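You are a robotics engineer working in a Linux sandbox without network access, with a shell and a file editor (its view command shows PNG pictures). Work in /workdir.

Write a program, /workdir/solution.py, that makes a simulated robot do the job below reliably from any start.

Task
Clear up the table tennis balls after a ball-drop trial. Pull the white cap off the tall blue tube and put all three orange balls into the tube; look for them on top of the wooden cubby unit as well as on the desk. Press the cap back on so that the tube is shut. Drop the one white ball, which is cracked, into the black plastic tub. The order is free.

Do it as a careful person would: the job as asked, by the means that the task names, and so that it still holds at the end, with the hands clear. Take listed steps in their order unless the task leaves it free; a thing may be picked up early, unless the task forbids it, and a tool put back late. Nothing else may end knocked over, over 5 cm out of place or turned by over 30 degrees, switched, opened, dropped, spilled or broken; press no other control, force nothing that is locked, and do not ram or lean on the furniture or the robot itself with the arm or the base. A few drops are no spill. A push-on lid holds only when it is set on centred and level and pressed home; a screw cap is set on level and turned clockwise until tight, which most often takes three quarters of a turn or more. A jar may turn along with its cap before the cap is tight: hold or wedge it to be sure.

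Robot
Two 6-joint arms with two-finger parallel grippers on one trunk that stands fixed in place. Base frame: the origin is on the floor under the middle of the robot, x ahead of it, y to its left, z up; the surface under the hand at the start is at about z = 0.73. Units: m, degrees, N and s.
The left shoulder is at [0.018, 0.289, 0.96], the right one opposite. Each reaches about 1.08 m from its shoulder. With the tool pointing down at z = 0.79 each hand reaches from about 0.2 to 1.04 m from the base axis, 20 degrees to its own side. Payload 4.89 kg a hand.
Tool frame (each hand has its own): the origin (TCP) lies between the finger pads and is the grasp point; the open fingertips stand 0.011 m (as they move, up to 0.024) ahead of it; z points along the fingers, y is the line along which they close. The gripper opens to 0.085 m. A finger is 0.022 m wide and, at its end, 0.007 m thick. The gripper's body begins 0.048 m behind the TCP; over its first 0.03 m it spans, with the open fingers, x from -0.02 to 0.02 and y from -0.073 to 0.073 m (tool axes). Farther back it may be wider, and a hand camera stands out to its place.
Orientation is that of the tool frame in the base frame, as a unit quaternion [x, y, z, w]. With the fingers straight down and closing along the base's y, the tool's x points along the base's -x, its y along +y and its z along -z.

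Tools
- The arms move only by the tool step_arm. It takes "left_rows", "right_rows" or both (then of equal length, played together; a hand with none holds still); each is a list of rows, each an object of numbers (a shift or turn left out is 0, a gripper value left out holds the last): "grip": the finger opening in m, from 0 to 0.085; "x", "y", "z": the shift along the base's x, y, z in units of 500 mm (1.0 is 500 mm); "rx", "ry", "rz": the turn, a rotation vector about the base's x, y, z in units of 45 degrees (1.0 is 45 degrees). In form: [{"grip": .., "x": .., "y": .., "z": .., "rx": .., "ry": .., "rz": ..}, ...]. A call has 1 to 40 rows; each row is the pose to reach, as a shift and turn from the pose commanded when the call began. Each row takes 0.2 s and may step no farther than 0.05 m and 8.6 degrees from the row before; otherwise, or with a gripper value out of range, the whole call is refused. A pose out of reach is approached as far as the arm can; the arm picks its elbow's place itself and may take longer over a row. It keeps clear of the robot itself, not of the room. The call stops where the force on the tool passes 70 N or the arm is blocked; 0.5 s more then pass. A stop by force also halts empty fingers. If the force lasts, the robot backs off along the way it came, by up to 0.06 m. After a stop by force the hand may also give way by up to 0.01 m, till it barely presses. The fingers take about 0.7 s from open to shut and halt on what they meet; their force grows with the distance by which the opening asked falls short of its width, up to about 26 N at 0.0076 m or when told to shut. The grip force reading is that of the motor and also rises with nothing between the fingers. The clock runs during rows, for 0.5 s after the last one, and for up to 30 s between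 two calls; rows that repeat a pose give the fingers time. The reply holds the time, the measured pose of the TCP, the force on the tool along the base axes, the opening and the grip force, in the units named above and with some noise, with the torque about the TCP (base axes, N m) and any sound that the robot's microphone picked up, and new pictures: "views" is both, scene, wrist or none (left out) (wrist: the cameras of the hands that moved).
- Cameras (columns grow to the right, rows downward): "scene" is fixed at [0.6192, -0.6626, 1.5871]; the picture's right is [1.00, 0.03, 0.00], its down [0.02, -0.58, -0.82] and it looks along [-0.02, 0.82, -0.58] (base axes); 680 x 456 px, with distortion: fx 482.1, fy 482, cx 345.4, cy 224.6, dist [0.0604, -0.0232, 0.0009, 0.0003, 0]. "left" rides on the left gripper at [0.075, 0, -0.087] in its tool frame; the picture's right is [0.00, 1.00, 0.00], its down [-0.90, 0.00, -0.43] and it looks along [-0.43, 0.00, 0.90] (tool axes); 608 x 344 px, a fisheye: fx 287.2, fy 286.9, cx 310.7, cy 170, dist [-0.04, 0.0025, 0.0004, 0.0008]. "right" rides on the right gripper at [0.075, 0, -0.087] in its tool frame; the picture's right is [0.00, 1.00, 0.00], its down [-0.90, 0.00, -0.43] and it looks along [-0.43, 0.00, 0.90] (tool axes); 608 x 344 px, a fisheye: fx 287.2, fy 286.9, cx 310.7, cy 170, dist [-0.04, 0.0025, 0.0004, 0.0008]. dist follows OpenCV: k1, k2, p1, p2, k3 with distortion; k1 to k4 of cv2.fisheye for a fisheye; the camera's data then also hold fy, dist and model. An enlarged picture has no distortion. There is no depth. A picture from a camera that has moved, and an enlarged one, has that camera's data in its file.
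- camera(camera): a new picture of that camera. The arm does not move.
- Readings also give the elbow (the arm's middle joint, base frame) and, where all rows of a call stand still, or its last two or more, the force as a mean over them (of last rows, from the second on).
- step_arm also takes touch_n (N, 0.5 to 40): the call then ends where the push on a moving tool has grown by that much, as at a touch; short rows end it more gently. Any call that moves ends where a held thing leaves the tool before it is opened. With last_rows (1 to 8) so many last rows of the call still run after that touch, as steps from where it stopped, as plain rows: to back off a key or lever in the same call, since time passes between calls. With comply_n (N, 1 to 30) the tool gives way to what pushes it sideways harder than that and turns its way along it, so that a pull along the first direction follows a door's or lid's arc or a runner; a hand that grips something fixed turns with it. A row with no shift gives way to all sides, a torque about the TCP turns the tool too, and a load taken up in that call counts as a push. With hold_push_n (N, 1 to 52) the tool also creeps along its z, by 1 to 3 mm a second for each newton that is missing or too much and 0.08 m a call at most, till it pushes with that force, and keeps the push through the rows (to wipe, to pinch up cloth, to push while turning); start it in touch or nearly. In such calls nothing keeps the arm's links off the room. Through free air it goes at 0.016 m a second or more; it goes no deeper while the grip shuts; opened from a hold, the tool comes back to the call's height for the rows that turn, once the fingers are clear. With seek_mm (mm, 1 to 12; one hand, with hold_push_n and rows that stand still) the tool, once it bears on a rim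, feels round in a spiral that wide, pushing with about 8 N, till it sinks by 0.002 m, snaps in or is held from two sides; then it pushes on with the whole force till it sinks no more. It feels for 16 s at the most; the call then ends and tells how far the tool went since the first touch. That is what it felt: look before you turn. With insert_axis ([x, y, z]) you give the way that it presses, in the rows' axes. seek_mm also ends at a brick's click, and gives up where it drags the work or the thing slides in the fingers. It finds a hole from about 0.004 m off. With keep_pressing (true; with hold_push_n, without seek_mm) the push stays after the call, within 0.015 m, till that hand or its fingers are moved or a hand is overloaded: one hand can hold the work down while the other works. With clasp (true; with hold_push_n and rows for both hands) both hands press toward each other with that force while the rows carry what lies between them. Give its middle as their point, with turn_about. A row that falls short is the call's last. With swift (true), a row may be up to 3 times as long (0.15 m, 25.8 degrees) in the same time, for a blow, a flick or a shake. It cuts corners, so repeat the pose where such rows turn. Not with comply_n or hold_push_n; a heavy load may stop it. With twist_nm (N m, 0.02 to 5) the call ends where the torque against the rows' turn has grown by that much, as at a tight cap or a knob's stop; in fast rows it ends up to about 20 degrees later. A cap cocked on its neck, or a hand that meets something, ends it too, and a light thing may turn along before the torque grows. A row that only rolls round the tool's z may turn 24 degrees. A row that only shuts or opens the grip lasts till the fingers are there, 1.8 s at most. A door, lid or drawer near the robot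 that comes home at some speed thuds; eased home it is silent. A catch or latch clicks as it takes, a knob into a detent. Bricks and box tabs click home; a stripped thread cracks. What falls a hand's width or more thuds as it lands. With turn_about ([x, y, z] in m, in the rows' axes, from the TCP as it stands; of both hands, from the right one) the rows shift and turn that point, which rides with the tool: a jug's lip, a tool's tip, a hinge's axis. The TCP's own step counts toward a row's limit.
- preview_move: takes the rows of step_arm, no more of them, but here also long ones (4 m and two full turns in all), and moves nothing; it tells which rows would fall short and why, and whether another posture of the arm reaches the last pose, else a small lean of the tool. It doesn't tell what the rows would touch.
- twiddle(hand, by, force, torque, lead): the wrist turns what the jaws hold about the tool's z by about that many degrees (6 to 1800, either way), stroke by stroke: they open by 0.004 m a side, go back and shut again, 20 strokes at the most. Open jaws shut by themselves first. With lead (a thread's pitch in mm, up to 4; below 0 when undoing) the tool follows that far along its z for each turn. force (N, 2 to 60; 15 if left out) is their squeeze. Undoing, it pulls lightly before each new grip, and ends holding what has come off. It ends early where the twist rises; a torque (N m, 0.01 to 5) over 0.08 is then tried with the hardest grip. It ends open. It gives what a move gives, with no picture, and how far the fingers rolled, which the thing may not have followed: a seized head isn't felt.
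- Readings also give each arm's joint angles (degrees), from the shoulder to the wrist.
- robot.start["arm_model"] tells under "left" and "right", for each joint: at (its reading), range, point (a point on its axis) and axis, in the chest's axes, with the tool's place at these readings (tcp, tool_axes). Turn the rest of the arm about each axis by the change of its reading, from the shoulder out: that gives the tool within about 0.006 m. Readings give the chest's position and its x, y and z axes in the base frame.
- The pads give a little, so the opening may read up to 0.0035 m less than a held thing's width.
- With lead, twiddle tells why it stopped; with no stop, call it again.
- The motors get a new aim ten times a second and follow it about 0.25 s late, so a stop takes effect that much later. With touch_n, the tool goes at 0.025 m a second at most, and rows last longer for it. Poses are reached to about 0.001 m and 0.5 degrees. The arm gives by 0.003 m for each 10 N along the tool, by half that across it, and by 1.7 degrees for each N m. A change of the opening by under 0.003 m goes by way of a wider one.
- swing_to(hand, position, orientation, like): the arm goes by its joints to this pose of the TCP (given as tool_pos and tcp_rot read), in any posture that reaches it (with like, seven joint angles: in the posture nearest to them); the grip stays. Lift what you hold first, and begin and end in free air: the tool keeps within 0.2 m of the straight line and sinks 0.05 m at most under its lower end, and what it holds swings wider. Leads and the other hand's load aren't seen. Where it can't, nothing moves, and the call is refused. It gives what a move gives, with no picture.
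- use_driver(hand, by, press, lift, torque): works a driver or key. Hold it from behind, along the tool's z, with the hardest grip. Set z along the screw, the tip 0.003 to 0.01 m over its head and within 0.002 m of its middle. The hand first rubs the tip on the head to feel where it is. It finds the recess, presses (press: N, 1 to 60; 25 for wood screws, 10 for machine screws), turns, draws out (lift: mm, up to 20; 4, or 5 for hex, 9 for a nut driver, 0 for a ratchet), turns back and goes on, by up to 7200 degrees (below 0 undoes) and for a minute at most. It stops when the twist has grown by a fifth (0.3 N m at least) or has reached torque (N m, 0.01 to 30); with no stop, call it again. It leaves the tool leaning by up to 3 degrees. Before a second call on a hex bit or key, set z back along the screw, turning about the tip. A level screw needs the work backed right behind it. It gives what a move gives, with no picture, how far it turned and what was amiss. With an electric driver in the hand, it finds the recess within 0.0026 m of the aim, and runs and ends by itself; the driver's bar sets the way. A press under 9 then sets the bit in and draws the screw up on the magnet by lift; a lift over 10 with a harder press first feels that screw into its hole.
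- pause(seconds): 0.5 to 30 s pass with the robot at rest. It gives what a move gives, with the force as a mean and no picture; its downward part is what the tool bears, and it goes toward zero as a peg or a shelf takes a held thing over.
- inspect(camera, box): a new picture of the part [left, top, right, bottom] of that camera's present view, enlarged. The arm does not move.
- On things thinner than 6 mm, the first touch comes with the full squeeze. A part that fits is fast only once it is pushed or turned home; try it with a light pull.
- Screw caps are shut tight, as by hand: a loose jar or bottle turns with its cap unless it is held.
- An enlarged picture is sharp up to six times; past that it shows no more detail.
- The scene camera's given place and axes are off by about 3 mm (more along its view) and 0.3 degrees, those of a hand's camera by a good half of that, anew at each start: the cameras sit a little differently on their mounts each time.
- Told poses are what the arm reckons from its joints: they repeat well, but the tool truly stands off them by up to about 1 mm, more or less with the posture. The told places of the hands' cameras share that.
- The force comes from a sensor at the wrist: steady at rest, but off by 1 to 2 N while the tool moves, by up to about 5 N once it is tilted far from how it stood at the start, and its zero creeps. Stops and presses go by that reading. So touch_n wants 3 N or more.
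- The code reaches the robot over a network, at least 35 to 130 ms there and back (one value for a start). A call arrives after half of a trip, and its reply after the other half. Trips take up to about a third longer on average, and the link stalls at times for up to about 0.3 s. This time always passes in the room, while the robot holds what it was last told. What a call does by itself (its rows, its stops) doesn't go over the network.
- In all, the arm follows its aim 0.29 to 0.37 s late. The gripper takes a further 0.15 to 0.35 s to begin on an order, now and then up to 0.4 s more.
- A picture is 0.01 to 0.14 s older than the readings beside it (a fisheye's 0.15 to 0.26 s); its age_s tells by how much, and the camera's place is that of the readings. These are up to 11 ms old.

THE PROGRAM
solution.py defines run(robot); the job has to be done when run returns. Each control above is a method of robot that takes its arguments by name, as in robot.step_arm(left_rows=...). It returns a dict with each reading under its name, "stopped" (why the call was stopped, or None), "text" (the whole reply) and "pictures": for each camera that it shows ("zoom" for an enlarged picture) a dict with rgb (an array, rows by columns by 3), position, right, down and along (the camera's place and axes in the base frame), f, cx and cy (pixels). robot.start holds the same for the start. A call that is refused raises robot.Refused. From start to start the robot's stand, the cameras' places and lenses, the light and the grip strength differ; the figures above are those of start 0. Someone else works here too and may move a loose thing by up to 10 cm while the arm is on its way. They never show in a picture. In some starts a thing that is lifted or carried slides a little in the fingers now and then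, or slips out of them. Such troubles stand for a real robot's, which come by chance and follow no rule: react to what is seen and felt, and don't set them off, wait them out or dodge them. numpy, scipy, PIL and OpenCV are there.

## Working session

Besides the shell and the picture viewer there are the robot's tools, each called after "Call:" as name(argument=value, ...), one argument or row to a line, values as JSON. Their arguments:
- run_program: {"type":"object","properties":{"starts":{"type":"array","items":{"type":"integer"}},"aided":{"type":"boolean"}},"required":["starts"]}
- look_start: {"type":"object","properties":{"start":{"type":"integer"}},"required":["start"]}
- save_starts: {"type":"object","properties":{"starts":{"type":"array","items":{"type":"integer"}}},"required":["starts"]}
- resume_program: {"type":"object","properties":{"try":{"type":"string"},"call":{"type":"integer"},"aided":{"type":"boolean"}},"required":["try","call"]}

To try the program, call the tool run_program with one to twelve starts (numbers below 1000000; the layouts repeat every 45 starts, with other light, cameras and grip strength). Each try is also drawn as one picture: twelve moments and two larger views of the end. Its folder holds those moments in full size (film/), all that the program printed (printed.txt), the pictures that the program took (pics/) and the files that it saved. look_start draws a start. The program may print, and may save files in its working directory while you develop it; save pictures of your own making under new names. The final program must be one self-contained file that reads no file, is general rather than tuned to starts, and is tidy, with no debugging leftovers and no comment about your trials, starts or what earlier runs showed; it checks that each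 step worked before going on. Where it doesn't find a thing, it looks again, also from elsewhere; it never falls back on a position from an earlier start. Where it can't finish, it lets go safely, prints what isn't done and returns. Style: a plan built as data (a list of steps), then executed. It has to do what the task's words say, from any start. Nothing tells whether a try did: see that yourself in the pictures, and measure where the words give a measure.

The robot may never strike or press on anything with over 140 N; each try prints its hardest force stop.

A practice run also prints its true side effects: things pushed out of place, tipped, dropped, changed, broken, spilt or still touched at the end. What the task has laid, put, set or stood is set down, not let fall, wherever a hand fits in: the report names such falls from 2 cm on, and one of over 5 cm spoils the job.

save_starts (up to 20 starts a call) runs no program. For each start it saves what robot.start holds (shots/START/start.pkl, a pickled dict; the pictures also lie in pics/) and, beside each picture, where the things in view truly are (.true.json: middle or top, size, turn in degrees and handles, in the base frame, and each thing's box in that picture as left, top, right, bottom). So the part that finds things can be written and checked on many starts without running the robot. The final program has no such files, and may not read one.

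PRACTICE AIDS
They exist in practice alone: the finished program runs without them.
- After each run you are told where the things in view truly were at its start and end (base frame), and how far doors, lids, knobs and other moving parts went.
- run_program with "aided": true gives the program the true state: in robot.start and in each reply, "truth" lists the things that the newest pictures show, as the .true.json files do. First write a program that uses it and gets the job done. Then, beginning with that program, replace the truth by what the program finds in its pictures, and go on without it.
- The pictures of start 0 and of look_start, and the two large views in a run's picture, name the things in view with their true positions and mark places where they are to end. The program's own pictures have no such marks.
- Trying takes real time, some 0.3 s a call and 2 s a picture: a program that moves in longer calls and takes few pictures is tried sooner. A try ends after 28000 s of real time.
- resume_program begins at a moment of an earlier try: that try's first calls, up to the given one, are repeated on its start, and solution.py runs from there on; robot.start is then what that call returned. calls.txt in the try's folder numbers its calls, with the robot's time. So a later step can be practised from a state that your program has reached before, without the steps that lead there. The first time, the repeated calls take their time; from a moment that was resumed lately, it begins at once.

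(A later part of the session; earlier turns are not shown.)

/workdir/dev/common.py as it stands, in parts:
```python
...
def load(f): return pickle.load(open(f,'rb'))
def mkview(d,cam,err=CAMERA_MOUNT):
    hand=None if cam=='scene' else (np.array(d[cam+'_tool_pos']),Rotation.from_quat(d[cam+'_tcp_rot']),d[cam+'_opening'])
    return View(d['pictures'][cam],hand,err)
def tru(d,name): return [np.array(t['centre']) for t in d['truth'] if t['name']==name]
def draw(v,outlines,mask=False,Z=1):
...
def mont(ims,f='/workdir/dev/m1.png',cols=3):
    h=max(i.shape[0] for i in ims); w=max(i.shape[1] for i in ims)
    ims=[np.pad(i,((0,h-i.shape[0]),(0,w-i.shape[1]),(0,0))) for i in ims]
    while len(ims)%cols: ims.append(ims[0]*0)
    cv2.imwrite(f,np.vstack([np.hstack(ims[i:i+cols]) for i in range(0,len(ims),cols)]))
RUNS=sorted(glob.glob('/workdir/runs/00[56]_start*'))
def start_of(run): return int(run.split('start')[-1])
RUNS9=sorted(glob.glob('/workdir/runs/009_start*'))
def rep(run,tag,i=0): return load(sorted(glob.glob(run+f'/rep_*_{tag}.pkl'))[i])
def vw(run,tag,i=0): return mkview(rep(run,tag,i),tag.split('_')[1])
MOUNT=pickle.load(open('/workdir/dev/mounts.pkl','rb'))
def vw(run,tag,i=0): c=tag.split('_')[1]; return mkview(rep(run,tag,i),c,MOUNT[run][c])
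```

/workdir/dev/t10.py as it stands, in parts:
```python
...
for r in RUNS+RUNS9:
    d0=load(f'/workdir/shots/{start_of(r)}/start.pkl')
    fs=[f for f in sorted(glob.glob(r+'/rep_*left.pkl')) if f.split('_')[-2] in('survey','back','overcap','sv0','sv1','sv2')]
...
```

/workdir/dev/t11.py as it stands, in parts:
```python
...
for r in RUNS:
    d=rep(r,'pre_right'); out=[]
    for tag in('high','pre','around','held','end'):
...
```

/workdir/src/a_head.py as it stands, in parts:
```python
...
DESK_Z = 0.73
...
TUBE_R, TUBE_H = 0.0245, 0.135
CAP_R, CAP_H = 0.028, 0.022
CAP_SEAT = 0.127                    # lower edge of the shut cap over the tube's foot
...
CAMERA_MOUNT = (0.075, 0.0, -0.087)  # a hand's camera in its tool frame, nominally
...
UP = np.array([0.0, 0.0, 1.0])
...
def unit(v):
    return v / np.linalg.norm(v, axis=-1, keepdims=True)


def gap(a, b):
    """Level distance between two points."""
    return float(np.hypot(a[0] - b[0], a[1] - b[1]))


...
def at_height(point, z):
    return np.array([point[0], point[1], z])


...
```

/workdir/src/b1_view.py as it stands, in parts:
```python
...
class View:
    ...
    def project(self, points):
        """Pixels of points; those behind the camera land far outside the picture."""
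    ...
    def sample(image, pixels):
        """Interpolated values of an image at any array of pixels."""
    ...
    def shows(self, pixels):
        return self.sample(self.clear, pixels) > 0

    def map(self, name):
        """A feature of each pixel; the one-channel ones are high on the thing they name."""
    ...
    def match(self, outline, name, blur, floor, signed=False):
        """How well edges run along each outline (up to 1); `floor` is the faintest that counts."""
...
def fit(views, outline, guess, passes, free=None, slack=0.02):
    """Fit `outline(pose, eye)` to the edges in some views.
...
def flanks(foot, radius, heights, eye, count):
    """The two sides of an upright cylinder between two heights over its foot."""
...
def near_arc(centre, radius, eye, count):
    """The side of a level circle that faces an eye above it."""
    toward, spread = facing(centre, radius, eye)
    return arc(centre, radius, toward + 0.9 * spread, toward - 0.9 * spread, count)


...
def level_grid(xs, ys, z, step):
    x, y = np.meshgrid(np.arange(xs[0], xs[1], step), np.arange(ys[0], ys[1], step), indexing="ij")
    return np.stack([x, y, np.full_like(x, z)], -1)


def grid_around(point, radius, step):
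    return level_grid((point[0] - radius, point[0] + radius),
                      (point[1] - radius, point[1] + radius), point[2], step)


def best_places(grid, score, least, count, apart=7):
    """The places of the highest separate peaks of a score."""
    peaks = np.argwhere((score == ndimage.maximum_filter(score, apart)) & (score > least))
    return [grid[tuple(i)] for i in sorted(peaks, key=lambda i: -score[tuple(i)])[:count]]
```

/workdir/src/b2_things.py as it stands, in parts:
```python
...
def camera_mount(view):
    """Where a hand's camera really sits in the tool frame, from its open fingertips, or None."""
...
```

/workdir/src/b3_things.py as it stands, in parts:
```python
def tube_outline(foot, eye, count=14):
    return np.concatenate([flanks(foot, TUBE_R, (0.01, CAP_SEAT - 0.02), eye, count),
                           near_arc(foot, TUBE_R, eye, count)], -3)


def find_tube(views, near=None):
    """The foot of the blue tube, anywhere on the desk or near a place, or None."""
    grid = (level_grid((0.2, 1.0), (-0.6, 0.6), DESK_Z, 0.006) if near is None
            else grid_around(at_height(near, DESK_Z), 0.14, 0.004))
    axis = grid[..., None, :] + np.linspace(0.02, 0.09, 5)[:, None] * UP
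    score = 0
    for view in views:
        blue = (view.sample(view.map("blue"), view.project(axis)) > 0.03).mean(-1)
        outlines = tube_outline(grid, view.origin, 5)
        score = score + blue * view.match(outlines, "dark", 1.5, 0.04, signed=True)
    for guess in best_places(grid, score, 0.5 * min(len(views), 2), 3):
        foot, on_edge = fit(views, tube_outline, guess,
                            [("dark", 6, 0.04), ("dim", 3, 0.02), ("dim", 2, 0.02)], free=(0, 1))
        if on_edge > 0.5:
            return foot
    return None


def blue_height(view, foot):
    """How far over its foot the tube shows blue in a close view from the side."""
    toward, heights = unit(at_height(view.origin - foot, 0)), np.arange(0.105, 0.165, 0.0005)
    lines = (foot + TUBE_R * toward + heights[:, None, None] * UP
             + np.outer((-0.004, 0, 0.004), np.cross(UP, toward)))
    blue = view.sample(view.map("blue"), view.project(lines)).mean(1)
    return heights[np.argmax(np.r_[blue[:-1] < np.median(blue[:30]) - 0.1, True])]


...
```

```bash
cd /workdir && cut -c1-210 runs/011_start19/log.txt; grep -n -A14 "== hold" runs/011_start20/log.txt | cut -c1-200; ls runs/011_start20/*right*
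```

```text
== look over the desk and the cubby unit
   #1  step l t3 p[0.5502, 0.0996, 1.1506] F[-0.3, 0.5, 1.3] o0.0851 g0 q6 21  
   #3 truth tube=[0.5, -0.07, 0.797] O1=[0.942, 0.18, 1.046] O2=[0.57, 0.135, 0.754] O3=[0.585, 0.07, 0.754] W=[0.646, 0.053, 0.751] tub=[0.817, 0.262, 0.956] cap=[0.5, -0.07, 0.868] tray=[0.61, 0.12, 0.746]
   #4 survey-viewfrom step l t7 p[0.6798, 0.1208, 1.2999] F[-0.2, 0.8, -0.2] o0.0851 g0 q6 16  
   #7 survey-viewfrom step l t11 p[0.5001, 0.35, 1.1999] F[-0.4, 0.7, 0.4] o0.0851 g0 q6 -38  
      find_tube -> [ 0.499  -0.0719  0.73  ] (1.1s)
      find_rim -> [[ 1.0332  0.2723  0.8898 -1.5775], 0.4174] (0.5s)
      find_rim -> [[ 0.8201  0.2637  1.0208 -0.0032], 0.7484] (0.5s)
      find_balls -> [Ball([0.6462 0.0497 0.7538] q4.04), Ball([ 0.6185 -0.6035  1.1021] q0.79), Ball([ 0.7018 -0.1114  0.9085] q0.77), Ball([ 0.5914 -0.1704  1.0366] q0.75), Ball([ 0.8107 -0.3973  0.919 ] q0.74
      find_balls -> [Ball([0.5692 0.1332 0.7546] q4.94), Ball([0.584  0.0683 0.7553] q4.94), Ball([0.9416 0.1782 1.046 ] q2.30)] (0.0s)
== drop the white ball into the tub
      stance -> att[-32.   0.   0.] (0.0s)
   #10 survey-viewfrom step l t20 p[0.5, 0.3501, 1.1999] F[-1.4, 0.6, 1.2] o0.0851 g0 q6 -38  
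   #11 survey-viewfrom step l t22 p[0.5, 0.3501, 1.1999] F[-0.6, 0.5, 0.8] o0.0485 g0 q6 -38  
   #12 survey-viewfrom step l t26 p[0.647, 0.0489, 0.9736] F[-0.4, 0.0, 0.2] o0.0485 g0 q6 -11  
      balls_near -> [Ball([0.6457 0.0517 0.7552] q0.96), Ball([ 0.6086 -0.0064  0.7587] q0.55)] (0.5s)
      find_rim -> [[ 0.6094  0.1198  0.762  -0.0025], 1.0000] (0.2s)
      stance -> att[53.  0.  0.] (0.1s)
   #15 dropwhiteball-pick step l t32 p[0.6452, 0.052, 0.8157] F[0.6, 0.4, 0.4] o0.0485 g0 q6 74  
      balls_near -> [Ball([0.6458 0.0511 0.7544] q0.87)] (0.1s)
   #18 dropwhiteball-pick step l t34 p[0.646, 0.0512, 0.7944] F[0.1, 0.4, 0.2] o0.0485 g0 q6 74  
   #19 dropwhiteball-pick step l t36 p[0.6462, 0.0512, 0.7666] F[0.2, 0.0, 0.6] o0.0485 g0 q6 74  
   #20 dropwhiteball-pick step l t38 p[0.6462, 0.0512, 0.7666] F[-0.2, 0.6, 0.6] o0.0395 g28 q6 74  
   #21 dropwhiteball-pick step l t39 p[0.6462, 0.0512, 0.8161] F[0.3, 0.2, -0.7] o0.0395 g28 q6 74  
   #22 dropwhiteball-pick step l t44 p[0.82, 0.2637, 1.1362] F[-0.7, -0.1, 0.2] o0.0395 g28 q6 1  
   #24 truth W=[0.826, 0.264, 1.121]
      find_rim -> [[ 0.8136  0.2637  1.0208 -0.0029], 1.0000] (0.1s)
   #25 dropwhiteball-lookintotub step l t46 p[0.8233, 0.2637, 1.061] F[-0.9, -0.7, 0.4] o0.0395 g28 q6 1  
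   #27 truth W=[0.825, 0.265, 1.045]
      find_rim -> [[ 0.8143  0.2641  1.0208 -0.0029], 0.9352] (0.0s)
   #28 worked-dropwhiteball step l t52 p[0.8236, 0.264, 0.9707] F[0.2, 0.2, 0.6] o0.0395 g28 q6 1  
   #29 worked-dropwhiteball step l t53 p[0.8236, 0.264, 0.9708] F[-0.1, 0.3, 0.6] o0.0481 g0 q6 1  
   #30 worked-dropwhiteball step l t56 p[0.8141, 0.2636, 1.1354] F[0.1, 0.6, 0.2] o0.0481 g0 q6 2  
   #32 truth W=[0.818, 0.264, 0.909]
      find_rim -> [[ 0.8135  0.2639  1.0208 -0.005 ], 0.9583] (0.1s)
      balls_near -> [Ball([0.815 0.263 0.912] q0.99)] (0.3s)
== hold the tube
   #33 whiteballisintub-lookintotub step l t58 p[0.8139, 0.2637, 1.1358] F[-0.1, 0.9, 0.1] o0.0481 g0 q6 2  
   #34 whiteballisintub-lookintotub step l t60 p[0.8139, 0.2636, 1.1358] F[-0.3, 1.1, -0.1] o0.0847 g0 q6 2  
   #35 whiteballisintub-lookintotub step l t63 p[0.5289, 0.1475, 1.13] F[0.5, 0.4, -0.3] o0.0847 g0 q6 -4  
      find_tube -> [ 0.498  -0.0716  0.73  ] (0.0s)
   #38 holdtube-viewfrom swin r t68 p[0.4291, -0.1442, 0.9849] F[-0.4, 0.2, -0.3] o0.0851 g0 q6 -28  
      find_tube -> [ 0.5001 -0.0701  0.73  ] (0.0s)
   #41 worked-holdtube step r t71 p[0.4462, -0.126, 0.8154] F[-0.2, -0.1, -0.3] o0.0851 g0 q6 0  
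      find_tube -> [ 0.5001 -0.0692  0.73  ] (0.0s)
   #44 worked-holdtube step r t75 p[0.5002, -0.0687, 0.8149] F[-0.4, -0.8, -0.2] o0.0851 g0 q6 0  
      measure_cap_from_side -> [[ 0.5007 -0.0694  0.8572], [-0.0004 -0.0005 -0.    ]] (0.4s)
   #47 worked-holdtube step r t78 p[0.5001, -0.0687, 0.815] F[-0.3, -0.5, 0.0] o0.0481 g22 q6 0  
== pull the cap off
   #48 worked-holdtube step l t81 p[0.5003, -0.0691, 0.9494] F[0.1, -0.5, 1.0] o0.0847 g0 q6 -7  
   #50 truth tube=[0.499, -0.069, 0.798] cap=[0.499, -0.069, 0.868]
      find_cap -> [ 0.4992 -0.069   0.879 ] (0.0s)
      measure_cap_from_side -> [[ 0.5002 -0.0686  0.8571], [-0.0045 -0.0049 -0.    ]] (0.4s)
   #53 worked-pullcap step l t86 p[0.4996, -0.0688, 0.8829] F[0.3, 0.6, 0.8] o0.0847 g0 q6 -7  
   #54 worked-pullcap step l t88 p[0.4995, -0.0688, 0.8829] F[-0.4, -0.7, 0.8] o0.0564 g23 q6 -7  
   #55 worked-pullcap step l t90 p[0.4994, -0.0686, 0.913] F[-0.1, -0.5, -0.1] o0.0564 g23 q6 -7  heard: pop
   #57 truth cap=[0.5, -0.069, 0.898]
      blue_height -> 0.1455 (0.0s)
      blue_height -> 0.1455 (0.0s)
== stand the cap on the desk
   #60 -tubeisopen step l t95 p[0.4299, 0.1111, 0.9697] F[-0.1, 0.0, -0.1] o0.0564 g23 q6 4  
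   #62 truth cap=[0.43, 0.111, 0.955] tilt 1
      bare_place -> [0.415  0.1263 0.73  ] (0.1s)
   #63 bareplace-viewfrom step l t99 p[0.4147, 0.1269, 0.7813] F[0.1, -0.2, 0.6] o0.0564 g23 q6 3  
   #64 bareplace-viewfrom step l t102 p[0.4157, 0.1258, 0.7559] F[0.4, -0.3, 0.3] o0.0564 g23 q6 3 STOP stopped in row 11 (left hand): the force on the tool changed by as much as was asked; the commanded pose n
   #65 bareplace-viewfrom step l t103 p[0.4157, 0.1258, 0.7559] F[0.6, 0.3, 0.4] o0.0851 g0 q6 3  
   #66 bareplace-viewfrom step l t104 p[0.4149, 0.1268, 0.8223] F[-0.1, 0.2, 0.2] o0.0851 g0 q6 3  
== put the first orange ball into the tube
      stance -> att[-29.   0.   0.] (0.1s)
   #67 bareplace-viewfrom step l t106 p[0.4147, 0.1268, 0.9744] F[0.0, 0.4, -0.6] o0.0851 g0 q6 3  
   #68 bareplace-viewfrom step l t108 p[0.4148, 0.1268, 0.9745] F[-0.1, 1.3, -0.4] o0.0481 g0 q6 3  
   #69 bareplace-viewfrom step l t110 p[0.5696, 0.1333, 0.9745] F[-0.1, 0.0, -0.3] o0.0481 g0 q6 -13  
   #71 truth tube=[0.5, -0.069, 0.798] cap=[0.416, 0.126, 0.741]
      balls_near -> [Ball([0.5685 0.1348 0.7565] q1.00), Ball([0.583  0.0705 0.7569] q0.99)] (0.5s)
      find_rim -> [[ 0.6089  0.1195  0.762  -0.0013], 1.0000] (0.2s)
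      stance -> att[-19.   0.   0.] (0.0s)
   #72 putballintube-pick step l t114 p[0.5681, 0.1346, 0.8164] F[0.1, 0.3, 0.7] o0.0481 g0 q6 -3  
      balls_near -> [Ball([0.5693 0.1353 0.7539] q0.99)] (0.0s)
   #75 putballintube-pick step l t116 p[0.5691, 0.1355, 0.7945] F[-0.1, 1.2, 0.8] o0.0481 g0 q6 -3  
   #76 putballintube-pick step l t119 p[0.5695, 0.1352, 0.7653] F[-0.4, 1.2, 0.2] o0.0481 g0 q6 -3  
   #77 putballintube-pick step l t120 p[0.5695, 0.1353, 0.7654] F[-0.7, 0.6, 0.4] o0.0395 g28 q6 -3  
   #78 putballintube-pick step l t122 p[0.5692, 0.1351, 0.8156] F[0.2, 0.3, -0.3] o0.0395 g28 q6 -3  
   #79 putballintube-pick step l t125 p[0.5002, -0.0687, 0.9297] F[0.2, 0.2, 0.3] o0.0395 g28 q6 -7  
   #81 truth O2=[0.5, -0.069, 0.919]
      measure_ball -> Ball([ 0.5002 -0.0687  0.9181] q0.83) (0.0s)
   #82 worked-putballintube step l t127 p[0.5003, -0.0688, 0.9107] F[-0.3, -0.1, 0.3] o0.0395 g28 q6 -7  
   #83 worked-putballintube step l t129 p[0.5001, -0.0688, 0.8902] F[0.4, 0.6, 0.6] o0.0395 g28 q6 -7  
   #84 worked-putballintube step l t130 p[0.5001, -0.0689, 0.8902] F[-0.7, 0.5, 0.9] o0.0481 g0 q6 -7  heard: thud
   #85 worked-putballintube step l t132 p[0.5538, -0.1193, 0.93] F[-0.6, 0.3, 0.4] o0.0481 g0 q6 -6  
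   #87 truth tube=[0.499, -0.069, 0.798] O2=[0.5, -0.07, 0.754]
      count_in_tube -> 1 (0.0s)
== put the second orange ball into the tube
      stance -> att[-34.   0.   0.] (0.1s)
   #88 -tubeholds step l t136 p[0.5847, 0.0673, 0.9756] F[-0.4, -0.3, 0.2] o0.0481 g0 q6 -12  
      balls_near -> [Ball([0.5834 0.0698 0.7558] q1.00)] (0.5s)
      find_rim -> [[ 0.6086  0.1197  0.762  -0.0025], 0.9673] (0.2s)
      stance -> att[-34.   0.   0.] (0.0s)
   #91 putballintube-pick step l t140 p[0.5838, 0.0702, 0.8161] F[-0.2, 0.6, 0.8] o0.0481 g0 q6 -12  
      balls_near -> [Ball([0.5844 0.0699 0.7537] q0.99)] (0.0s)
   #94 putballintube-pick step l t142 p[0.5838, 0.0703, 0.7938] F[0.1, 0.7, 0.5] o0.0481 g0 q6 -12  
   #95 putballintube-pick step l t144 p[0.5847, 0.0696, 0.7655] F[-0.6, 0.7, 0.0] o0.0481 g0 q6 -12  
   #96 putballintube-pick step l t146 p[0.5846, 0.0696, 0.7655] F[-0.3, 0.4, 0.7] o0.0395 g28 q6 -12  
   #97 putballintube-pick step l t148 p[0.5847, 0.0699, 0.815] F[0.0, 0.4, -0.4] o0.0395 g28 q6 -12  
   #98 putballintube-pick step l t150 p[0.5001, -0.0692, 0.9303] F[0.2, 1.2, 0.0] o0.0395 g28 q6 -7  
   #100 truth O3=[0.5, -0.069, 0.919]
      measure_ball -> Ball([ 0.4998 -0.0687  0.9187] q0.86) (0.0s)
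   #101 worked-putballintube step l t152 p[0.5003, -0.0693, 0.9108] F[-0.6, -0.3, 0.5] o0.0395 g28 q6 -7  
   #102 worked-putballintube step l t154 p[0.5005, -0.0684, 0.89] F[-0.1, 0.5, 0.7] o0.0395 g27 q6 -7  
   #103 worked-putballintube step l t156 p[0.5004, -0.0686, 0.8899] F[-0.4, 0.0, 0.7] o0.0481 g0 q6 -7  
   #104 worked-putballintube step l t158 p[0.5542, -0.1207, 0.9294] F[-0.8, 0.8, 0.4] o0.0481 g0 q6 -7  
   #106 truth tube=[0.5, -0.069, 0.798] O2=[0.5, -0.071, 0.754] O3=[0.499, -0.068, 0.794]
      count_in_tube -> 2 (0.0s)
== put the third orange ball into the tube
      stance -> att[-170.   35.    0.] (0.0s)
   #107 -tubeholds step l t165 p[0.8175, 0.1576, 1.2271] F[0.3, 1.3, 0.6] o0.0481 g0 q6 -161  
   #109 truth O2=[0.5, -0.07, 0.754]
      balls_near -> [Ball([0.9401 0.1802 1.0522] q0.98)] (0.5s)
      stance -> att[-170.   35.    0.] (0.0s)
   #110 putballintube-pick step l t168 p[0.9063, 0.174, 1.1011] F[-0.4, 0.9, 0.9] o0.0481 g0 q6 -163  
   #112 truth tube=[0.499, -0.069, 0.798]
      balls_near -> [Ball([0.9425 0.1795 1.0466] q0.99)] (0.0s)
   #113 putballintube-pick step l t171 p[0.9202, 0.1756, 1.0801] F[0.3, 1.5, 0.7] o0.0481 g0 q6 -164  
   #114 putballintube-pick step l t173 p[0.9356, 0.1787, 1.0555] F[-0.4, 1.0, 0.7] o0.0481 g0 q6 -164  
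   #115 putballintube-pick step l t174 p[0.9356, 0.1788, 1.0555] F[-0.8, 1.2, 0.9] o0.0395 g28 q6 -164  
   #116 putballintube-pick step l t176 p[0.936, 0.1788, 1.1053] F[-0.5, 0.9, -0.1] o0.0395 g28 q6 -164  
   #117 putballintube-pick step l t181 p[0.4993, -0.069, 0.9305] F[0.1, 0.0, 0.4] o0.0395 g28 q6 -7  
   #119 truth O1=[0.5, -0.07, 0.919]
      measure_ball -> Ball([ 0.4996 -0.0691  0.9182] q0.86) (0.0s)
   #120 worked-putballintube step l t184 p[0.5006, -0.0686, 0.9105] F[-0.2, 0.3, 0.6] o0.0395 g27 q6 -7  
   #121 worked-putballintube step l t185 p[0.4996, -0.0683, 0.8902] F[0.2, 0.4, 1.1] o0.0395 g28 q6 -7  
   #122 worked-putballintube step l t187 p[0.4996, -0.0683, 0.8902] F[0.2, 0.2, 0.7] o0.0481 g0 q6 -7  
   #123 worked-putballintube step l t188 p[0.5547, -0.1205, 0.9302] F[-0.9, 0.9, 0.3] o0.0481 g0 q6 -6  
   #125 truth O1=[0.5, -0.07, 0.834] O3=[0.499, -0.069, 0.794]
      count_in_tube -> 3 (0.0s)
== press the cap back on
      blue_height -> 0.1375 (0.0s)
      stance -> att[-40.   0.   0.] (0.1s)
   #128 presscapon-tubeisopen step l t192 p[0.5544, -0.1203, 0.9713] F[0.1, 0.5, -0.1] o0.0481 g0 q6 -6  
   #129 presscapon-tubeisopen step l t194 p[0.5544, -0.1204, 0.9715] F[0.4, 0.5, 0.1] o0.0847 g0 q6 -6  
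   #130 presscapon-tubeisopen step l t197 p[0.4152, 0.1265, 0.9721] F[0.2, -0.3, 0.8] o0.0847 g0 q6 -17  
   #132 truth O3=[0.499, -0.068, 0.794]
      find_cap -> [0.4146 0.1253 0.752 ] (0.9s)
      find_rim -> [[0.5406 0.1184 0.762  0.0373], 0.3125] (0.2s)
      stance -> att[-40.   0.   0.] (0.1s)
   #133 presscapon-pick step l t201 p[0.4142, 0.125, 0.8126] F[-0.4, -0.3, 0.8] o0.0847 g0 q6 -16  
   #135 truth O3=[0.499, -0.069, 0.794]
      find_cap -> [0.4157 0.1256 0.752 ] (0.1s)
   #136 presscapon-pick step l t204 p[0.4155, 0.1258, 0.7923] F[-0.1, 0.3, 1.0] o0.0847 g0 q6 -17  
   #137 presscapon-pick step l t206 p[0.4162, 0.1253, 0.7552] F[-0.3, 0.2, 1.1] o0.0847 g0 q6 -17  
   #138 presscapon-pick step l t208 p[0.4162, 0.1253, 0.7552] F[0.0, 0.5, 1.0] o0.0557 g22 q6 -17  
   #139 presscapon-pick step l t210 p[0.416, 0.1255, 0.8055] F[0.2, 0.5, -0.1] o0.0557 g22 q6 -17  
   #140 presscapon-pick step l t213 p[0.5001, -0.0689, 0.9057] F[0.1, 0.6, 0.3] o0.0557 g22 q6 -7  
   #142 truth cap=[0.5, -0.068, 0.891]
      measure_cap_from_side -> [[ 0.5003 -0.0675  0.8808], [-0. -0. -0.]] (0.4s)
   #143 presscapon-centrecap step l t215 p[0.4999, -0.0692, 0.8997] F[-0.6, -0.2, 0.6] o0.0557 g22 q6 -7  
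   #145 truth cap=[0.499, -0.069, 0.885] tilt 1
      measure_cap_from_side -> [[ 0.5004 -0.0686  0.8745], [-0.0044 -0.0048 -0.    ]] (0.4s)
   #146 presscapon-centrecap step l t220 p[0.4997, -0.0698, 0.8832] F[-0.4, 1.1, 1.0] o0.0557 g22 q6 -7 STOP stopped in row 11 (left hand): the force on the tool changed by as much as was asked; the commanded p
   #147 presscapon-centrecap step l t222 p[0.5001, -0.0699, 0.8818] F[-2.0, 3.2, 18.7] o0.0557 g23 q6 -7  heard: snap
   #148 presscapon-centrecap step l t225 p[0.4999, -0.0697, 0.882] F[-0.6, 0.1, 0.5] o0.0851 g0 q6 -7  
   #149 presscapon-centrecap step l t226 p[0.4992, -0.0696, 0.9613] F[0.5, 0.5, 0.1] o0.0851 g0 q6 -7  
   #150 presscapon-centrecap step l t227 p[0.5, -0.0695, 0.9706] F[-0.6, 1.2, -0.1] o0.0851 g0 q6 -7  
   #152 truth cap=[0.5, -0.069, 0.868]
      measure_cap_from_side -> [[ 0.5004 -0.0687  0.8573], [-0.0022 -0.0023 -0.    ]] (0.4s)
== take the left hand away
   #153 -tubeisshut step l t232 p[0.5498, 0.0996, 1.1497] F[-0.3, -0.1, -0.2] o0.0851 g0 q6 20  
== let go of the tube
   #154 -tubeisshut step r t234 p[0.5001, -0.0687, 0.815] F[-0.1, -0.9, -0.5] o0.0851 g0 q6 0  
   #155 -tubeisshut step r t237 p[0.429, -0.1445, 0.9842] F[-0.5, -0.2, -0.9] o0.0851 g0 q6 -28  
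   #157 truth tube=[0.499, -0.069, 0.797] cap=[0.499, -0.069, 0.868]
      find_tube -> None (0.0s)
      find_tube -> None (0.0s)
!! Not done: let go of the tube
37:== hold the tube
38-   #33 whiteballisintub-lookintotub step l t58 p[0.8144, 0.2134, 1.1362] F[-0.5, -0.8, 0.2] o0.0480 g0 q6 6  
39-   #34 whiteballisintub-lookintotub step l t59 p[0.8144, 0.2133, 1.1363] F[-0.9, -0.7, 0.0] o0.0851 g0 q6 6  
40-   #35 whiteballisintub-lookintotub step l t62 p[0.5302, 0.0992, 1.1302] F[1.0, -0.5, 0.1] o0.0851 g0 q6 0  
41-      find_tube -> [ 0.5    -0.1215  0.73  ] (0.0s)
42-   #38 holdtube-viewfrom swin r t66 p[0.426, -0.1885, 0.9846] F[-0.1, -1.2, 1.6] o0.0851 g0 q6 -33  
43-      find_tube -> None (0.0s)
44-!! Trying to hold the tube: the tube is not where it was seen
45-   #42 worked-holdtube step l t72 p[0.5504, 0.1003, 1.1495] F[-0.5, -0.4, -0.2] o0.0851 g0 q6 20  
46-   #45 search-viewfrom step l t76 p[0.6801, 0.12, 1.3004] F[-0.6, -0.2, 0.0] o0.0851 g0 q6 16  
47-   #48 search-viewfrom step l t80 p[0.4994, 0.3499, 1.1995] F[-1.5, -0.7, 0.5] o0.0851 g0 q6 -38  
48-      find_tube -> [ 0.5004 -0.1215  0.73  ] (0.7s)
49-   #52 search-viewfrom step l t85 p[0.53, 0.0977, 1.131] F[-0.5, -0.5, -0.1] o0.0851 g0 q6 1  
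50-      find_tube -> [ 0.4999 -0.1215  0.73  ] (0.0s)
51-   #55 holdtube-viewfrom swin r t87 p[0.4256, -0.1885, 0.9849] F[0.2, -1.5, 0.8] o0.0851 g0 q6 -33  
runs/011_start20/rep_040_worked-holdtube_right.pkl
runs/011_start20/rep_057_worked-holdtube_right.pkl
runs/011_start20/rep_074_worked-holdtube_right.pkl
runs/011_start20/rep_091_worked-holdtube_right.pkl
runs/011_start20/rep_095_-tubestandsfree_right.pkl
runs/011_start20/rep_097_-tubestandsfree_right.pkl
```

```bash
cd /workdir && cat > dev/t19.py <<'E'
exec(open('/workdir/dev/common.py').read())
ims=[]
for f in ['runs/011_start19/rep_040_worked-holdtube_right.pkl','runs/011_start19/rep_157_-tubestandsfree_right.pkl','runs/011_start20/rep_040_worked-holdtube_right.pkl',sorted(glob.glob('runs/011_start21/rep_*holdtube_right.pkl'))[0]]:
    d=load(f); v=mkview(d,'right'); foot=at_height(tru(d,'ball tube')[0],DESK_Z)
    axis=foot+np.linspace(.02,.09,5)[:,None]*UP
    print(v.sample(v.map('blue'),v.project(axis)), v.match(tube_outline(foot,v.origin,5),'dark',1.5,.04,signed=True), fit([v],tube_outline,foot,[("dark", 6, 0.04), ("dim", 3, 0.02), ("dim", 2, 0.02)], free=(0, 1)))
    ims.append(draw(v,[tube_outline(foot,v.origin)],mask=True))
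mont(ims,cols=2)
E
python3 dev/t19.py
```

```text
[ 0.18  0.18  0.19  0.14 -0.02] 0.6850784299953726 (array([ 0.5 , -0.07,  0.73]), 0.9218935285295758)
[ 0.15  0.15  0.16  0.13 -0.04] 0.5994968751050809 (array([ 0.5 , -0.07,  0.73]), 0.6491377240135556)
[ 0.07  0.08  0.09 -0.07 -0.11] 0.4767326973612069 (array([ 0.5 , -0.12,  0.73]), 0.5565456208728609)
[ 0.07  0.07  0.08 -0.   -0.11] 0.527344657616359 (array([ 0.55, -0.12,  0.73]), 0.6595034826369512)
```

View /workdir/dev/m1.png

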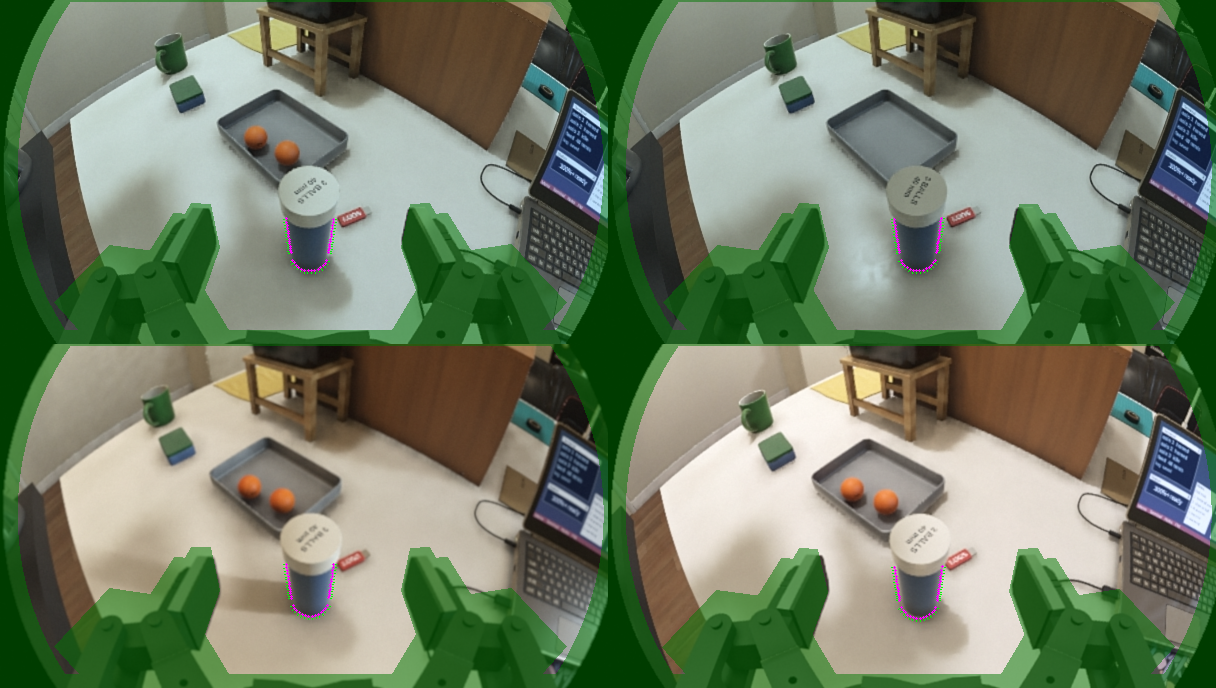

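```bash
cd /workdir && python3 - <<'E'
s=open('src/b3_things.py').read()
a=s.index('def tube_outline'); b=s.index('def blue_height')
s=s[:a]+'''def tube_outline(foot, eye, count=14):
    return np.concatenate([flanks(foot, TUBE_R, (0.01, 0.085), eye, count),
                           near_arc(foot, TUBE_R, eye, count)], -3)


def find_tube(views, near=None):
    """The foot of the blue tube, anywhere on the desk or near a place, or None."""
    grid = (level_grid((0.2, 1.0), (-0.6, 0.6), DESK_Z, 0.006) if near is None
            else grid_around(at_height(near, DESK_Z), 0.14, 0.004))
    score = 0
    for view in views:
        front = grid + TUBE_R * unit((view.origin - grid) * [1, 1, 0])
        front = view.project(front[..., None, :] + np.linspace(0.03, 0.09, 5)[:, None] * UP)
        desk = np.median(view.sample(view.map("blue"), view.project(grid))[view.shows(view.project(grid))])
        blue = (view.sample(view.map("blue"), front) > desk + 0.09).mean(-1)
        outlines = tube_outline(grid, view.origin, 5)
        score = score + blue * view.match(outlines, "dark", 1.5, 0.04, signed=True)
    for guess in best_places(grid, score, 0.4 * min(len(views), 2), 3):
        foot, on_edge = fit(views, tube_outline, guess,
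                            [("dark", 6, 0.04), ("dim", 3, 0.02), ("dim", 2, 0.02)], free=(0, 1))
        if DEV: print('   s %.2f e %.2f'%(score.max(),on_edge),end='')
        if on_edge > 0.4:
            return foot
    return None


'''+s[b:]
open('src/b3_things.py','w').write(s)
E
cat > dev/t20.py <<'E'
exec(open('/workdir/dev/common.py').read())
DEV=1
np.set_printoptions(precision=1)
R11=sorted(glob.glob('runs/011_*'))
for r in R11+RUNS:
    fs=sorted(glob.glob(r+'/rep_*holdtube*.pkl'))[:4]+sorted(glob.glob(r+'/rep_*standsfree*.pkl'))[:1]+[f for t in('back_left','pre_right','end_right') for f in glob.glob(r+f'/rep_*_{t}.pkl')]
    print(start_of(r),end='')
    T=at_height(tru(load(sorted(glob.glob(r+'/rep_*survey*.pkl'))[0]),'ball tube')[0],DESK_Z)
    for f in fs:
        d=load(f); v=mkview(d,f[:-4].split('_')[-1]); k=find_tube([v],T+[.03,-.05,0]); print('',None if k is None else (1000*(k-T))[:2],end='|')
        k=find_tube([v],T+[0.0,.2,0])
        if k is not None: print('FALSE',k,end='')
    print()
for r in RUNS9:
    d0=load(f'/workdir/shots/{start_of(r)}/start.pkl'); vs=[mkview(d0,c) for c in('scene','left','right')]+[vw(r,'sv%d_left'%i) for i in range(3)]
    T=at_height(tru(rep(r,'sv0_left'),'ball tube')[0],DESK_Z); k=find_tube(vs); print(start_of(r),None if k is None else 1000*(k-T),end=''); k=find_tube(vs[:1]+vs[3:]); print(None if k is None else 1000*(k-T))
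E
python3 dev/t20.py 2>&1 | cut -c1-260
```

```text
19   s 0.85 e 0.95 [-2.7 -0.4]|   s 0.69 e 0.92 [0.1 1.5]|   s 0.73 e 0.74 [0.4 2.2]| None|   s 0.61 e 0.61 [-0.   1.2]|
20   s 0.86 e 1.00 [ 1.1 -2.8]|   s 0.51 e 0.60 [-0.2  0.4]|   s 0.86 e 1.00 [ 1.2 -2.9]|   s 0.52 e 0.59 [-0.1  0.3]|   s 0.47 e 0.58 [-0.4  0.6]|
21   s 0.86 e 1.00 [ 2.3 -1.1]|   s 0.63 e 0.61 [ 3.6 -1.5]|   s 0.85 e 1.00 [ 2.2 -0.8]|   s 0.62 e 0.61 [ 3.7 -1.6]|   s 0.48 e 0.75 [7.3 3.8]|
3   s 0.85 e 1.00 [-1.2 -0. ]|   s 0.59 e 0.74 [-0.2  2.6]|   s 0.73 e 0.88 [-0.   4.3]|
10   s 0.68 e 0.67 [-4.6  0. ]|   s 0.59 e 0.64 [-1.8  0.1]|   s 0.67 e 0.80 [-0.8  1.3]|
2   s 0.83 e 1.00 [-2.9 -1.2]|   s 0.54 e 0.69 [3.1 3.9]|   s 0.73 e 0.85 [1.2 1. ]|
4   s 0.74 e 0.69 [ 0.6 -1. ]|   s 0.65 e 0.55 [2.1 1.9]|   s 0.67 e 0.64 [2.  3.4]|
5   s 0.82 e 1.00 [-3.5  0.5]|   s 0.52 e 0.69 [6.5 6.3]|   s 0.66 e 0.64 [0.8 0.8]|
6   s 0.86 e 1.00 [1.2 0.9]|   s 0.55 e 0.57 [-0.4  1.8]|   s 0.61 e 0.69 [-0.7  2.2]|
7   s 0.67 e 0.66 [ 0.9 -1.3]|   s 0.68 e 0.62 [2.1 1.3]|   s 0.68 e 0.71 [2.1 1.3]|
8   s 0.84 e 1.00 [-2.7 -1.8]|   s 0.52 e 0.67 [7.3 6.8]|   s 0.70 e 0.73 [1.6 3.7]|
9   s 0.86 e 1.00 [-1.5  1.8]|   s 0.54 e 0.60 [-1.3 -0.8]|   s 0.67 e 0.86 [-0.9  0.7]|
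   s 2.90 e 0.8211 [ 0.8 -0.7  0. ]   s 2.18 e 0.74[ 0.5 -0.6  0. ]
   s 3.89 e 0.7712 [ 0.1 -0.7  0. ]   s 2.38 e 0.78[0.7 0.2 0. ]
   s 3.72 e 0.8013 [-1.4 -0.9  0. ]   s 2.28 e 0.76[-1.5 -1.3  0. ]
   s 3.21 e 0.7014 [ 2.2 -1.5  0. ]   s 2.50 e 0.69[-0.1  1.8  0. ]
   s 4.10 e 0.8915 [2.7 0.9 0. ]   s 2.57 e 0.83[2.5 0.5 0. ]
   s 3.04 e 0.7516 [ 1.1 -1.3  0. ]   s 2.31 e 0.71[ 1.  -0.7  0. ]
   s 3.37 e 0.7117 [-1.9  3.4  0. ]   s 2.58 e 0.88[-0.7 -1.   0. ]
   s 3.58 e 0.7418 [ 1.9 -0.9  0. ]   s 2.41 e 0.71[ 2.2 -2.   0. ]
```

```bash
cd /workdir && cat > dev/t21.py <<'E'
exec(open('/workdir/dev/common.py').read())
np.set_printoptions(precision=1)
R11=sorted(glob.glob('runs/011_*'))
def mk(foot_arc,cap_arc,top):
    def o(foot,eye,count=14):
        P=[flanks(foot,TUBE_R,(0.01,top if top else CAP_SEAT-.004-.016*(eye[2]-foot[2]-CAP_SEAT)/gap(eye,foot)),eye,count)]
        if foot_arc: P.append(near_arc(foot,TUBE_R,eye,count))
        if cap_arc: P.append(near_arc(foot+CAP_SEAT*UP,CAP_R,eye,count)[...,::-1,:])
        return np.concatenate(P,-3)
    return o
data={'left':[],'high':[],'pre':[]}
for r in R11+RUNS:
    T=at_height(tru(load(sorted(glob.glob(r+'/rep_*survey*.pkl'))[0]),'ball tube')[0],DESK_Z)
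    fs=sorted(glob.glob(r+'/rep_*holdtube*.pkl'))[:3]+[f for t in('back_left','pre_right','end_right') for f in glob.glob(r+f'/rep_*_{t}.pkl')]
    for f in fs:
        d=load(f); c=f[:-4].split('_')[-1]; m=MOUNT[r][c] if r in MOUNT else camera_mount(mkview(d,c)); v=mkview(d,c,CAMERA_MOUNT if m is None else m)
        data['left' if c=='left' else 'high' if v.hand[0][2]>.9 else 'pre'].append((v,T))
for name,o in dict(old=mk(1,0,.107),low=mk(1,0,.085),vis=mk(1,0,0),all=mk(1,1,0),nofoot=mk(0,1,0),flank=mk(0,0,0)).items():
  for passes in([("dark", 6, 0.04), ("dim", 3, 0.02), ("dim", 2, 0.02)],[("dark", 6, 0.04), ("dim", 4, 0.01), ("dim", 2, 0.01)]):
    out=[]
    for k,L in data.items():
        E=[];Q=[]
        for v,T in L:
            p,q=fit([v],o,T+[.002,-.002,0],passes,free=(0,1)); u=unit(at_height(T-v.origin,0)); E.append([1000*(p-T)@u,1000*(p-T)@np.cross(UP,u)]); Q.append(q)
        E=np.array(E); out.append('%s mean%s sd%s max%s q%.2f'%(k,E.mean(0),E.std(0),np.abs(E).max(0),min(Q)))
    print('%7s'%name,*out,sep=' | ')
ims=[draw(v,[mk(1,1,0)(T,v.origin)])[60:,150:460] for v,T in data['pre'][:12]]
mont(ims,cols=4)
E
python3 dev/t21.py 2>&1 | cut -c1-260
```

```text
    old | left mean[ 0.2 -1. ] sd[0.7 1.4] max[1.4 3.3] q0.65 | high mean[ 1.2 -0. ] sd[0.8 0.6] max[2.2 0.8] q0.58 | pre mean[ 0.6 -0.3] sd[0.8 0.6] max[1.9 1.6] q0.50
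    old | left mean[ 0.2 -1. ] sd[0.7 1.4] max[1.4 3. ] q0.70 | high mean[1.2 0. ] sd[0.8 0.7] max[2.1 0.9] q0.64 | pre mean[ 0.6 -0. ] sd[0.8 0.6] max[2.  1.1] q0.43
    low | left mean[ 0.3 -1.1] sd[0.7 1.7] max[1.4 4.4] q0.64 | high mean[ 1.  -0.3] sd[0.5 1.3] max[1.4 2.2] q0.60 | pre mean[ 0.6 -0. ] sd[0.9 0.8] max[2.2 1.7] q0.52
    low | left mean[ 0.2 -1. ] sd[0.7 1.5] max[1.4 3.2] q0.67 | high mean[ 1.  -0.4] sd[0.5 1.3] max[1.5 2.2] q0.62 | pre mean[0.6 0.1] sd[0.9 0.8] max[2.1 1.7] q0.50
    vis | left mean[ 0.3 -1. ] sd[0.7 1.5] max[1.4 3.4] q0.74 | high mean[1.2 0. ] sd[0.7 0.9] max[2.1 1.2] q0.58 | pre mean[ 0.6 -0.3] sd[0.8 0.6] max[1.9 1.5] q0.52
    vis | left mean[ 0.3 -1. ] sd[0.7 1.4] max[1.4 3. ] q0.73 | high mean[1.3 0.1] sd[0.8 0.8] max[2.2 1. ] q0.60 | pre mean[ 0.6 -0.1] sd[0.9 0.6] max[2.  1.6] q0.52
    all | left mean[-0. -1.] sd[0.7 1.3] max[1.1 3. ] q0.69 | high mean[ 0.8 -0.5] sd[0.5 0.7] max[1.5 1.2] q0.54 | pre mean[ 0.5 -0.3] sd[0.9 0.6] max[2.2 1.4] q0.41
    all | left mean[-0. -1.] sd[0.7 1.3] max[1.1 3. ] q0.76 | high mean[ 0.8 -0.5] sd[0.5 0.7] max[1.5 1.1] q0.57 | pre mean[ 0.5 -0.3] sd[0.9 0.6] max[2.1 1.4] q0.41
 nofoot | left mean[-0.2 -0.7] sd[0.7 1.1] max[1.1 2.6] q0.60 | high mean[ 0.6 -0.1] sd[0.4 0.7] max[1.1 0.9] q0.45 | pre mean[-0.3 -0.6] sd[2.8 0.8] max[6.8 1.7] q0.49
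 nofoot | left mean[-0.2 -0.7] sd[0.7 1. ] max[1.  2.4] q0.68 | high mean[ 0.6 -0.1] sd[0.4 0.7] max[1.2 0.9] q0.43 | pre mean[-0.2 -0.6] sd[2.8 0.8] max[6.8 1.8] q0.51
  flank | left mean[11.4 -1.1] sd[1.  1.5] max[13.2  4. ] q0.69 | high mean[ 7.  -0.3] sd[0.9 0.7] max[7.7 1.2] q0.69 | pre mean[ 3.4 -0.5] sd[6.7 0.9] max[15.   2.7] q0.48
  flank | left mean[11.4 -1.1] sd[1.  1.5] max[12.9  4. ] q0.78 | high mean[ 7.1 -0.3] sd[1.  0.7] max[7.9 1.2] q0.75 | pre mean[ 3.2 -0.6] sd[7.2 1. ] max[14.4  3. ] q0.52
```

View /workdir/dev/m1.png

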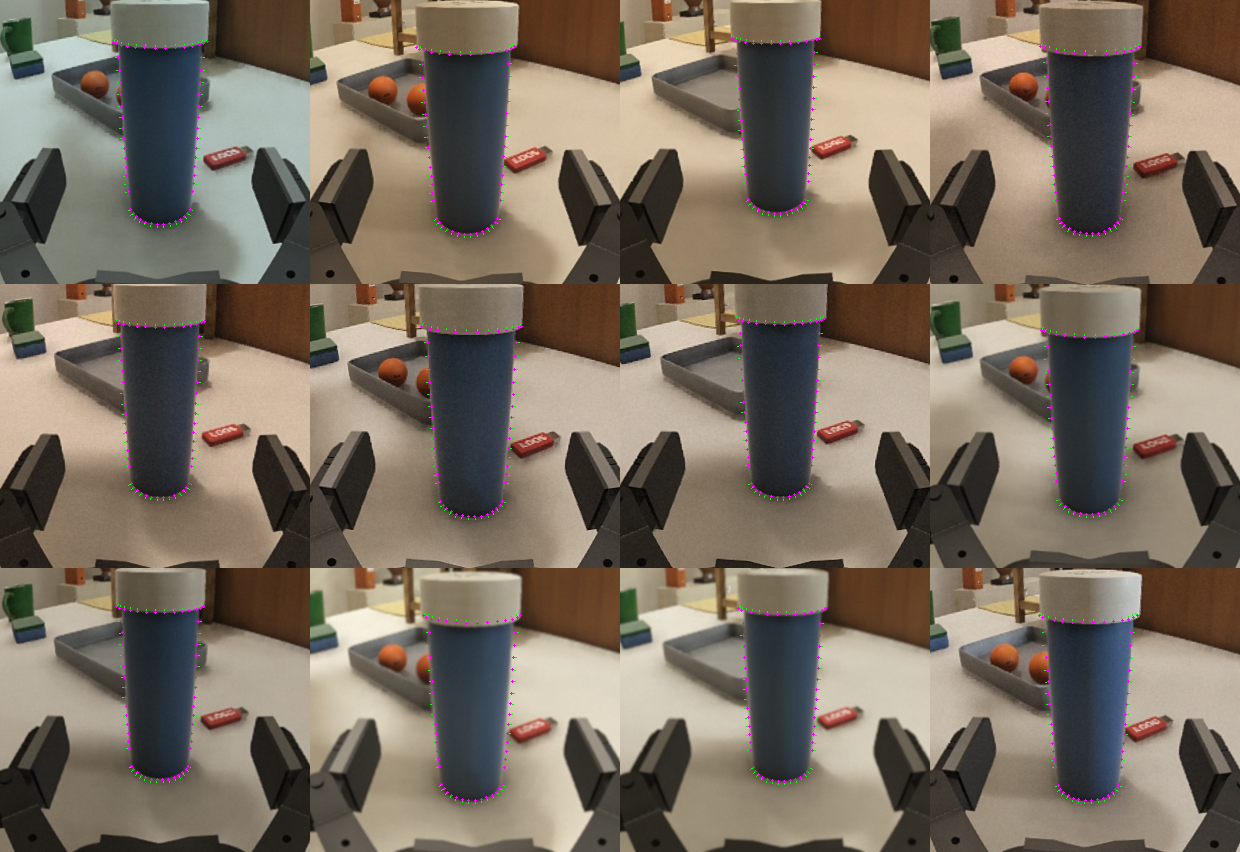

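```bash
cd /workdir && cat >> dev/t21.py <<'E'
print()
DEV=0
for rad in(.0245,.0241,.0238,.0235):
  for top in(.085,.1):
    def tube_outline(foot,eye,count=14):
        return np.concatenate([flanks(foot,rad,(0.01,top),eye,count),near_arc(foot,TUBE_R,eye,count)],-3)
    out=[]
    for k,L in data.items():
        E=[];Q=[];S=[]
        for v,T in L:
            p=find_tube([v],T+[.031,-.05,0])
            if p is None: Q.append(0); continue
            u=unit(at_height(T-v.origin,0)); E.append([1000*(p-T)@u,1000*(p-T)@np.cross(UP,u)]); Q.append(fit([v],tube_outline,p,[("dim",2,.02)],free=(0,1))[1]); S.append(v.match(tube_outline(p,v.origin,5),'dark',1.5,.04,signed=True))
        E=np.array(E); out.append('%s mean%s sd%s max%s q%.2f s%.2f'%(k,E.mean(0),E.std(0),np.abs(E).max(0),min(Q),min(S)))
    print(rad,top,*out,sep=' | ')
E
python3 dev/t21.py 2>&1 | tail -8| cut -c1-260
```

```text
0.0245 | 0.085 | left mean[ 0.3 -1. ] sd[0.7 1.5] max[1.4 3.4] q0.62 s0.67 | high mean[ 1.  -0.3] sd[0.5 1.3] max[1.5 2.1] q0.60 s0.53 | pre mean[2.2 0.3] sd[2.7 0.6] max[8.4 1.3] q0.55 s0.48
0.0245 | 0.1 | left mean[ 0.2 -1.1] sd[0.7 1.5] max[1.4 3.4] q0.71 s0.64 | high mean[1.3 0.1] sd[0.8 0.7] max[2.3 0.9] q0.58 s0.51 | pre mean[2.2 0.2] sd[2.7 0.5] max[8.5 1. ] q0.56 s0.45
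0.0241 | 0.085 | left mean[ 0.3 -1.1] sd[0.7 1.5] max[1.4 4. ] q0.80 s0.70 | high mean[ 1.2 -0.2] sd[0.7 0.8] max[2.  1.3] q0.69 s0.56 | pre mean[0.9 0. ] sd[1.1 0.6] max[4.4 1.7] q0.59 s0.49
0.0241 | 0.1 | left mean[ 0.3 -1. ] sd[0.7 1.4] max[1.4 3.6] q0.79 s0.65 | high mean[ 1.2 -0.1] sd[0.7 0.7] max[2.2 1.1] q0.71 s0.54 | pre mean[1.2 0. ] sd[1.2 0.5] max[4.6 1. ] q0.52 s0.48
0.0238 | 0.085 | left mean[ 0.3 -1.1] sd[0.7 1.4] max[1.3 3.8] q0.88 s0.71 | high mean[ 1.1 -0.3] sd[0.6 0.8] max[1.9 1.3] q0.71 s0.59 | pre mean[ 0.7 -0. ] sd[0.8 0.5] max[2.4 1.4] q0.67 s0.57
0.0238 | 0.1 | left mean[ 0.2 -1. ] sd[0.7 1.4] max[1.3 3.6] q0.86 s0.65 | high mean[ 1.1 -0.2] sd[0.7 0.7] max[1.9 1.2] q0.71 s0.56 | pre mean[ 0.5 -0. ] sd[0.8 0.5] max[1.9 1.4] q0.62 s0.60
0.0235 | 0.085 | left mean[ 0.2 -1.1] sd[0.7 1.4] max[1.2 3.8] q0.92 s0.72 | high mean[ 0.9 -0.4] sd[0.6 0.7] max[1.6 1.4] q0.76 s0.61 | pre mean[ 0.5 -0.1] sd[0.8 0.5] max[1.8 1.1] q0.71 s0.68
0.0235 | 0.1 | left mean[ 0.1 -1.1] sd[0.7 1.4] max[1.2 3.7] q0.88 s0.66 | high mean[ 0.9 -0.4] sd[0.6 0.7] max[1.6 1.3] q0.74 s0.58 | pre mean[ 0.5 -0.1] sd[0.8 0.5] max[1.9 1.1] q0.76 s0.67
```

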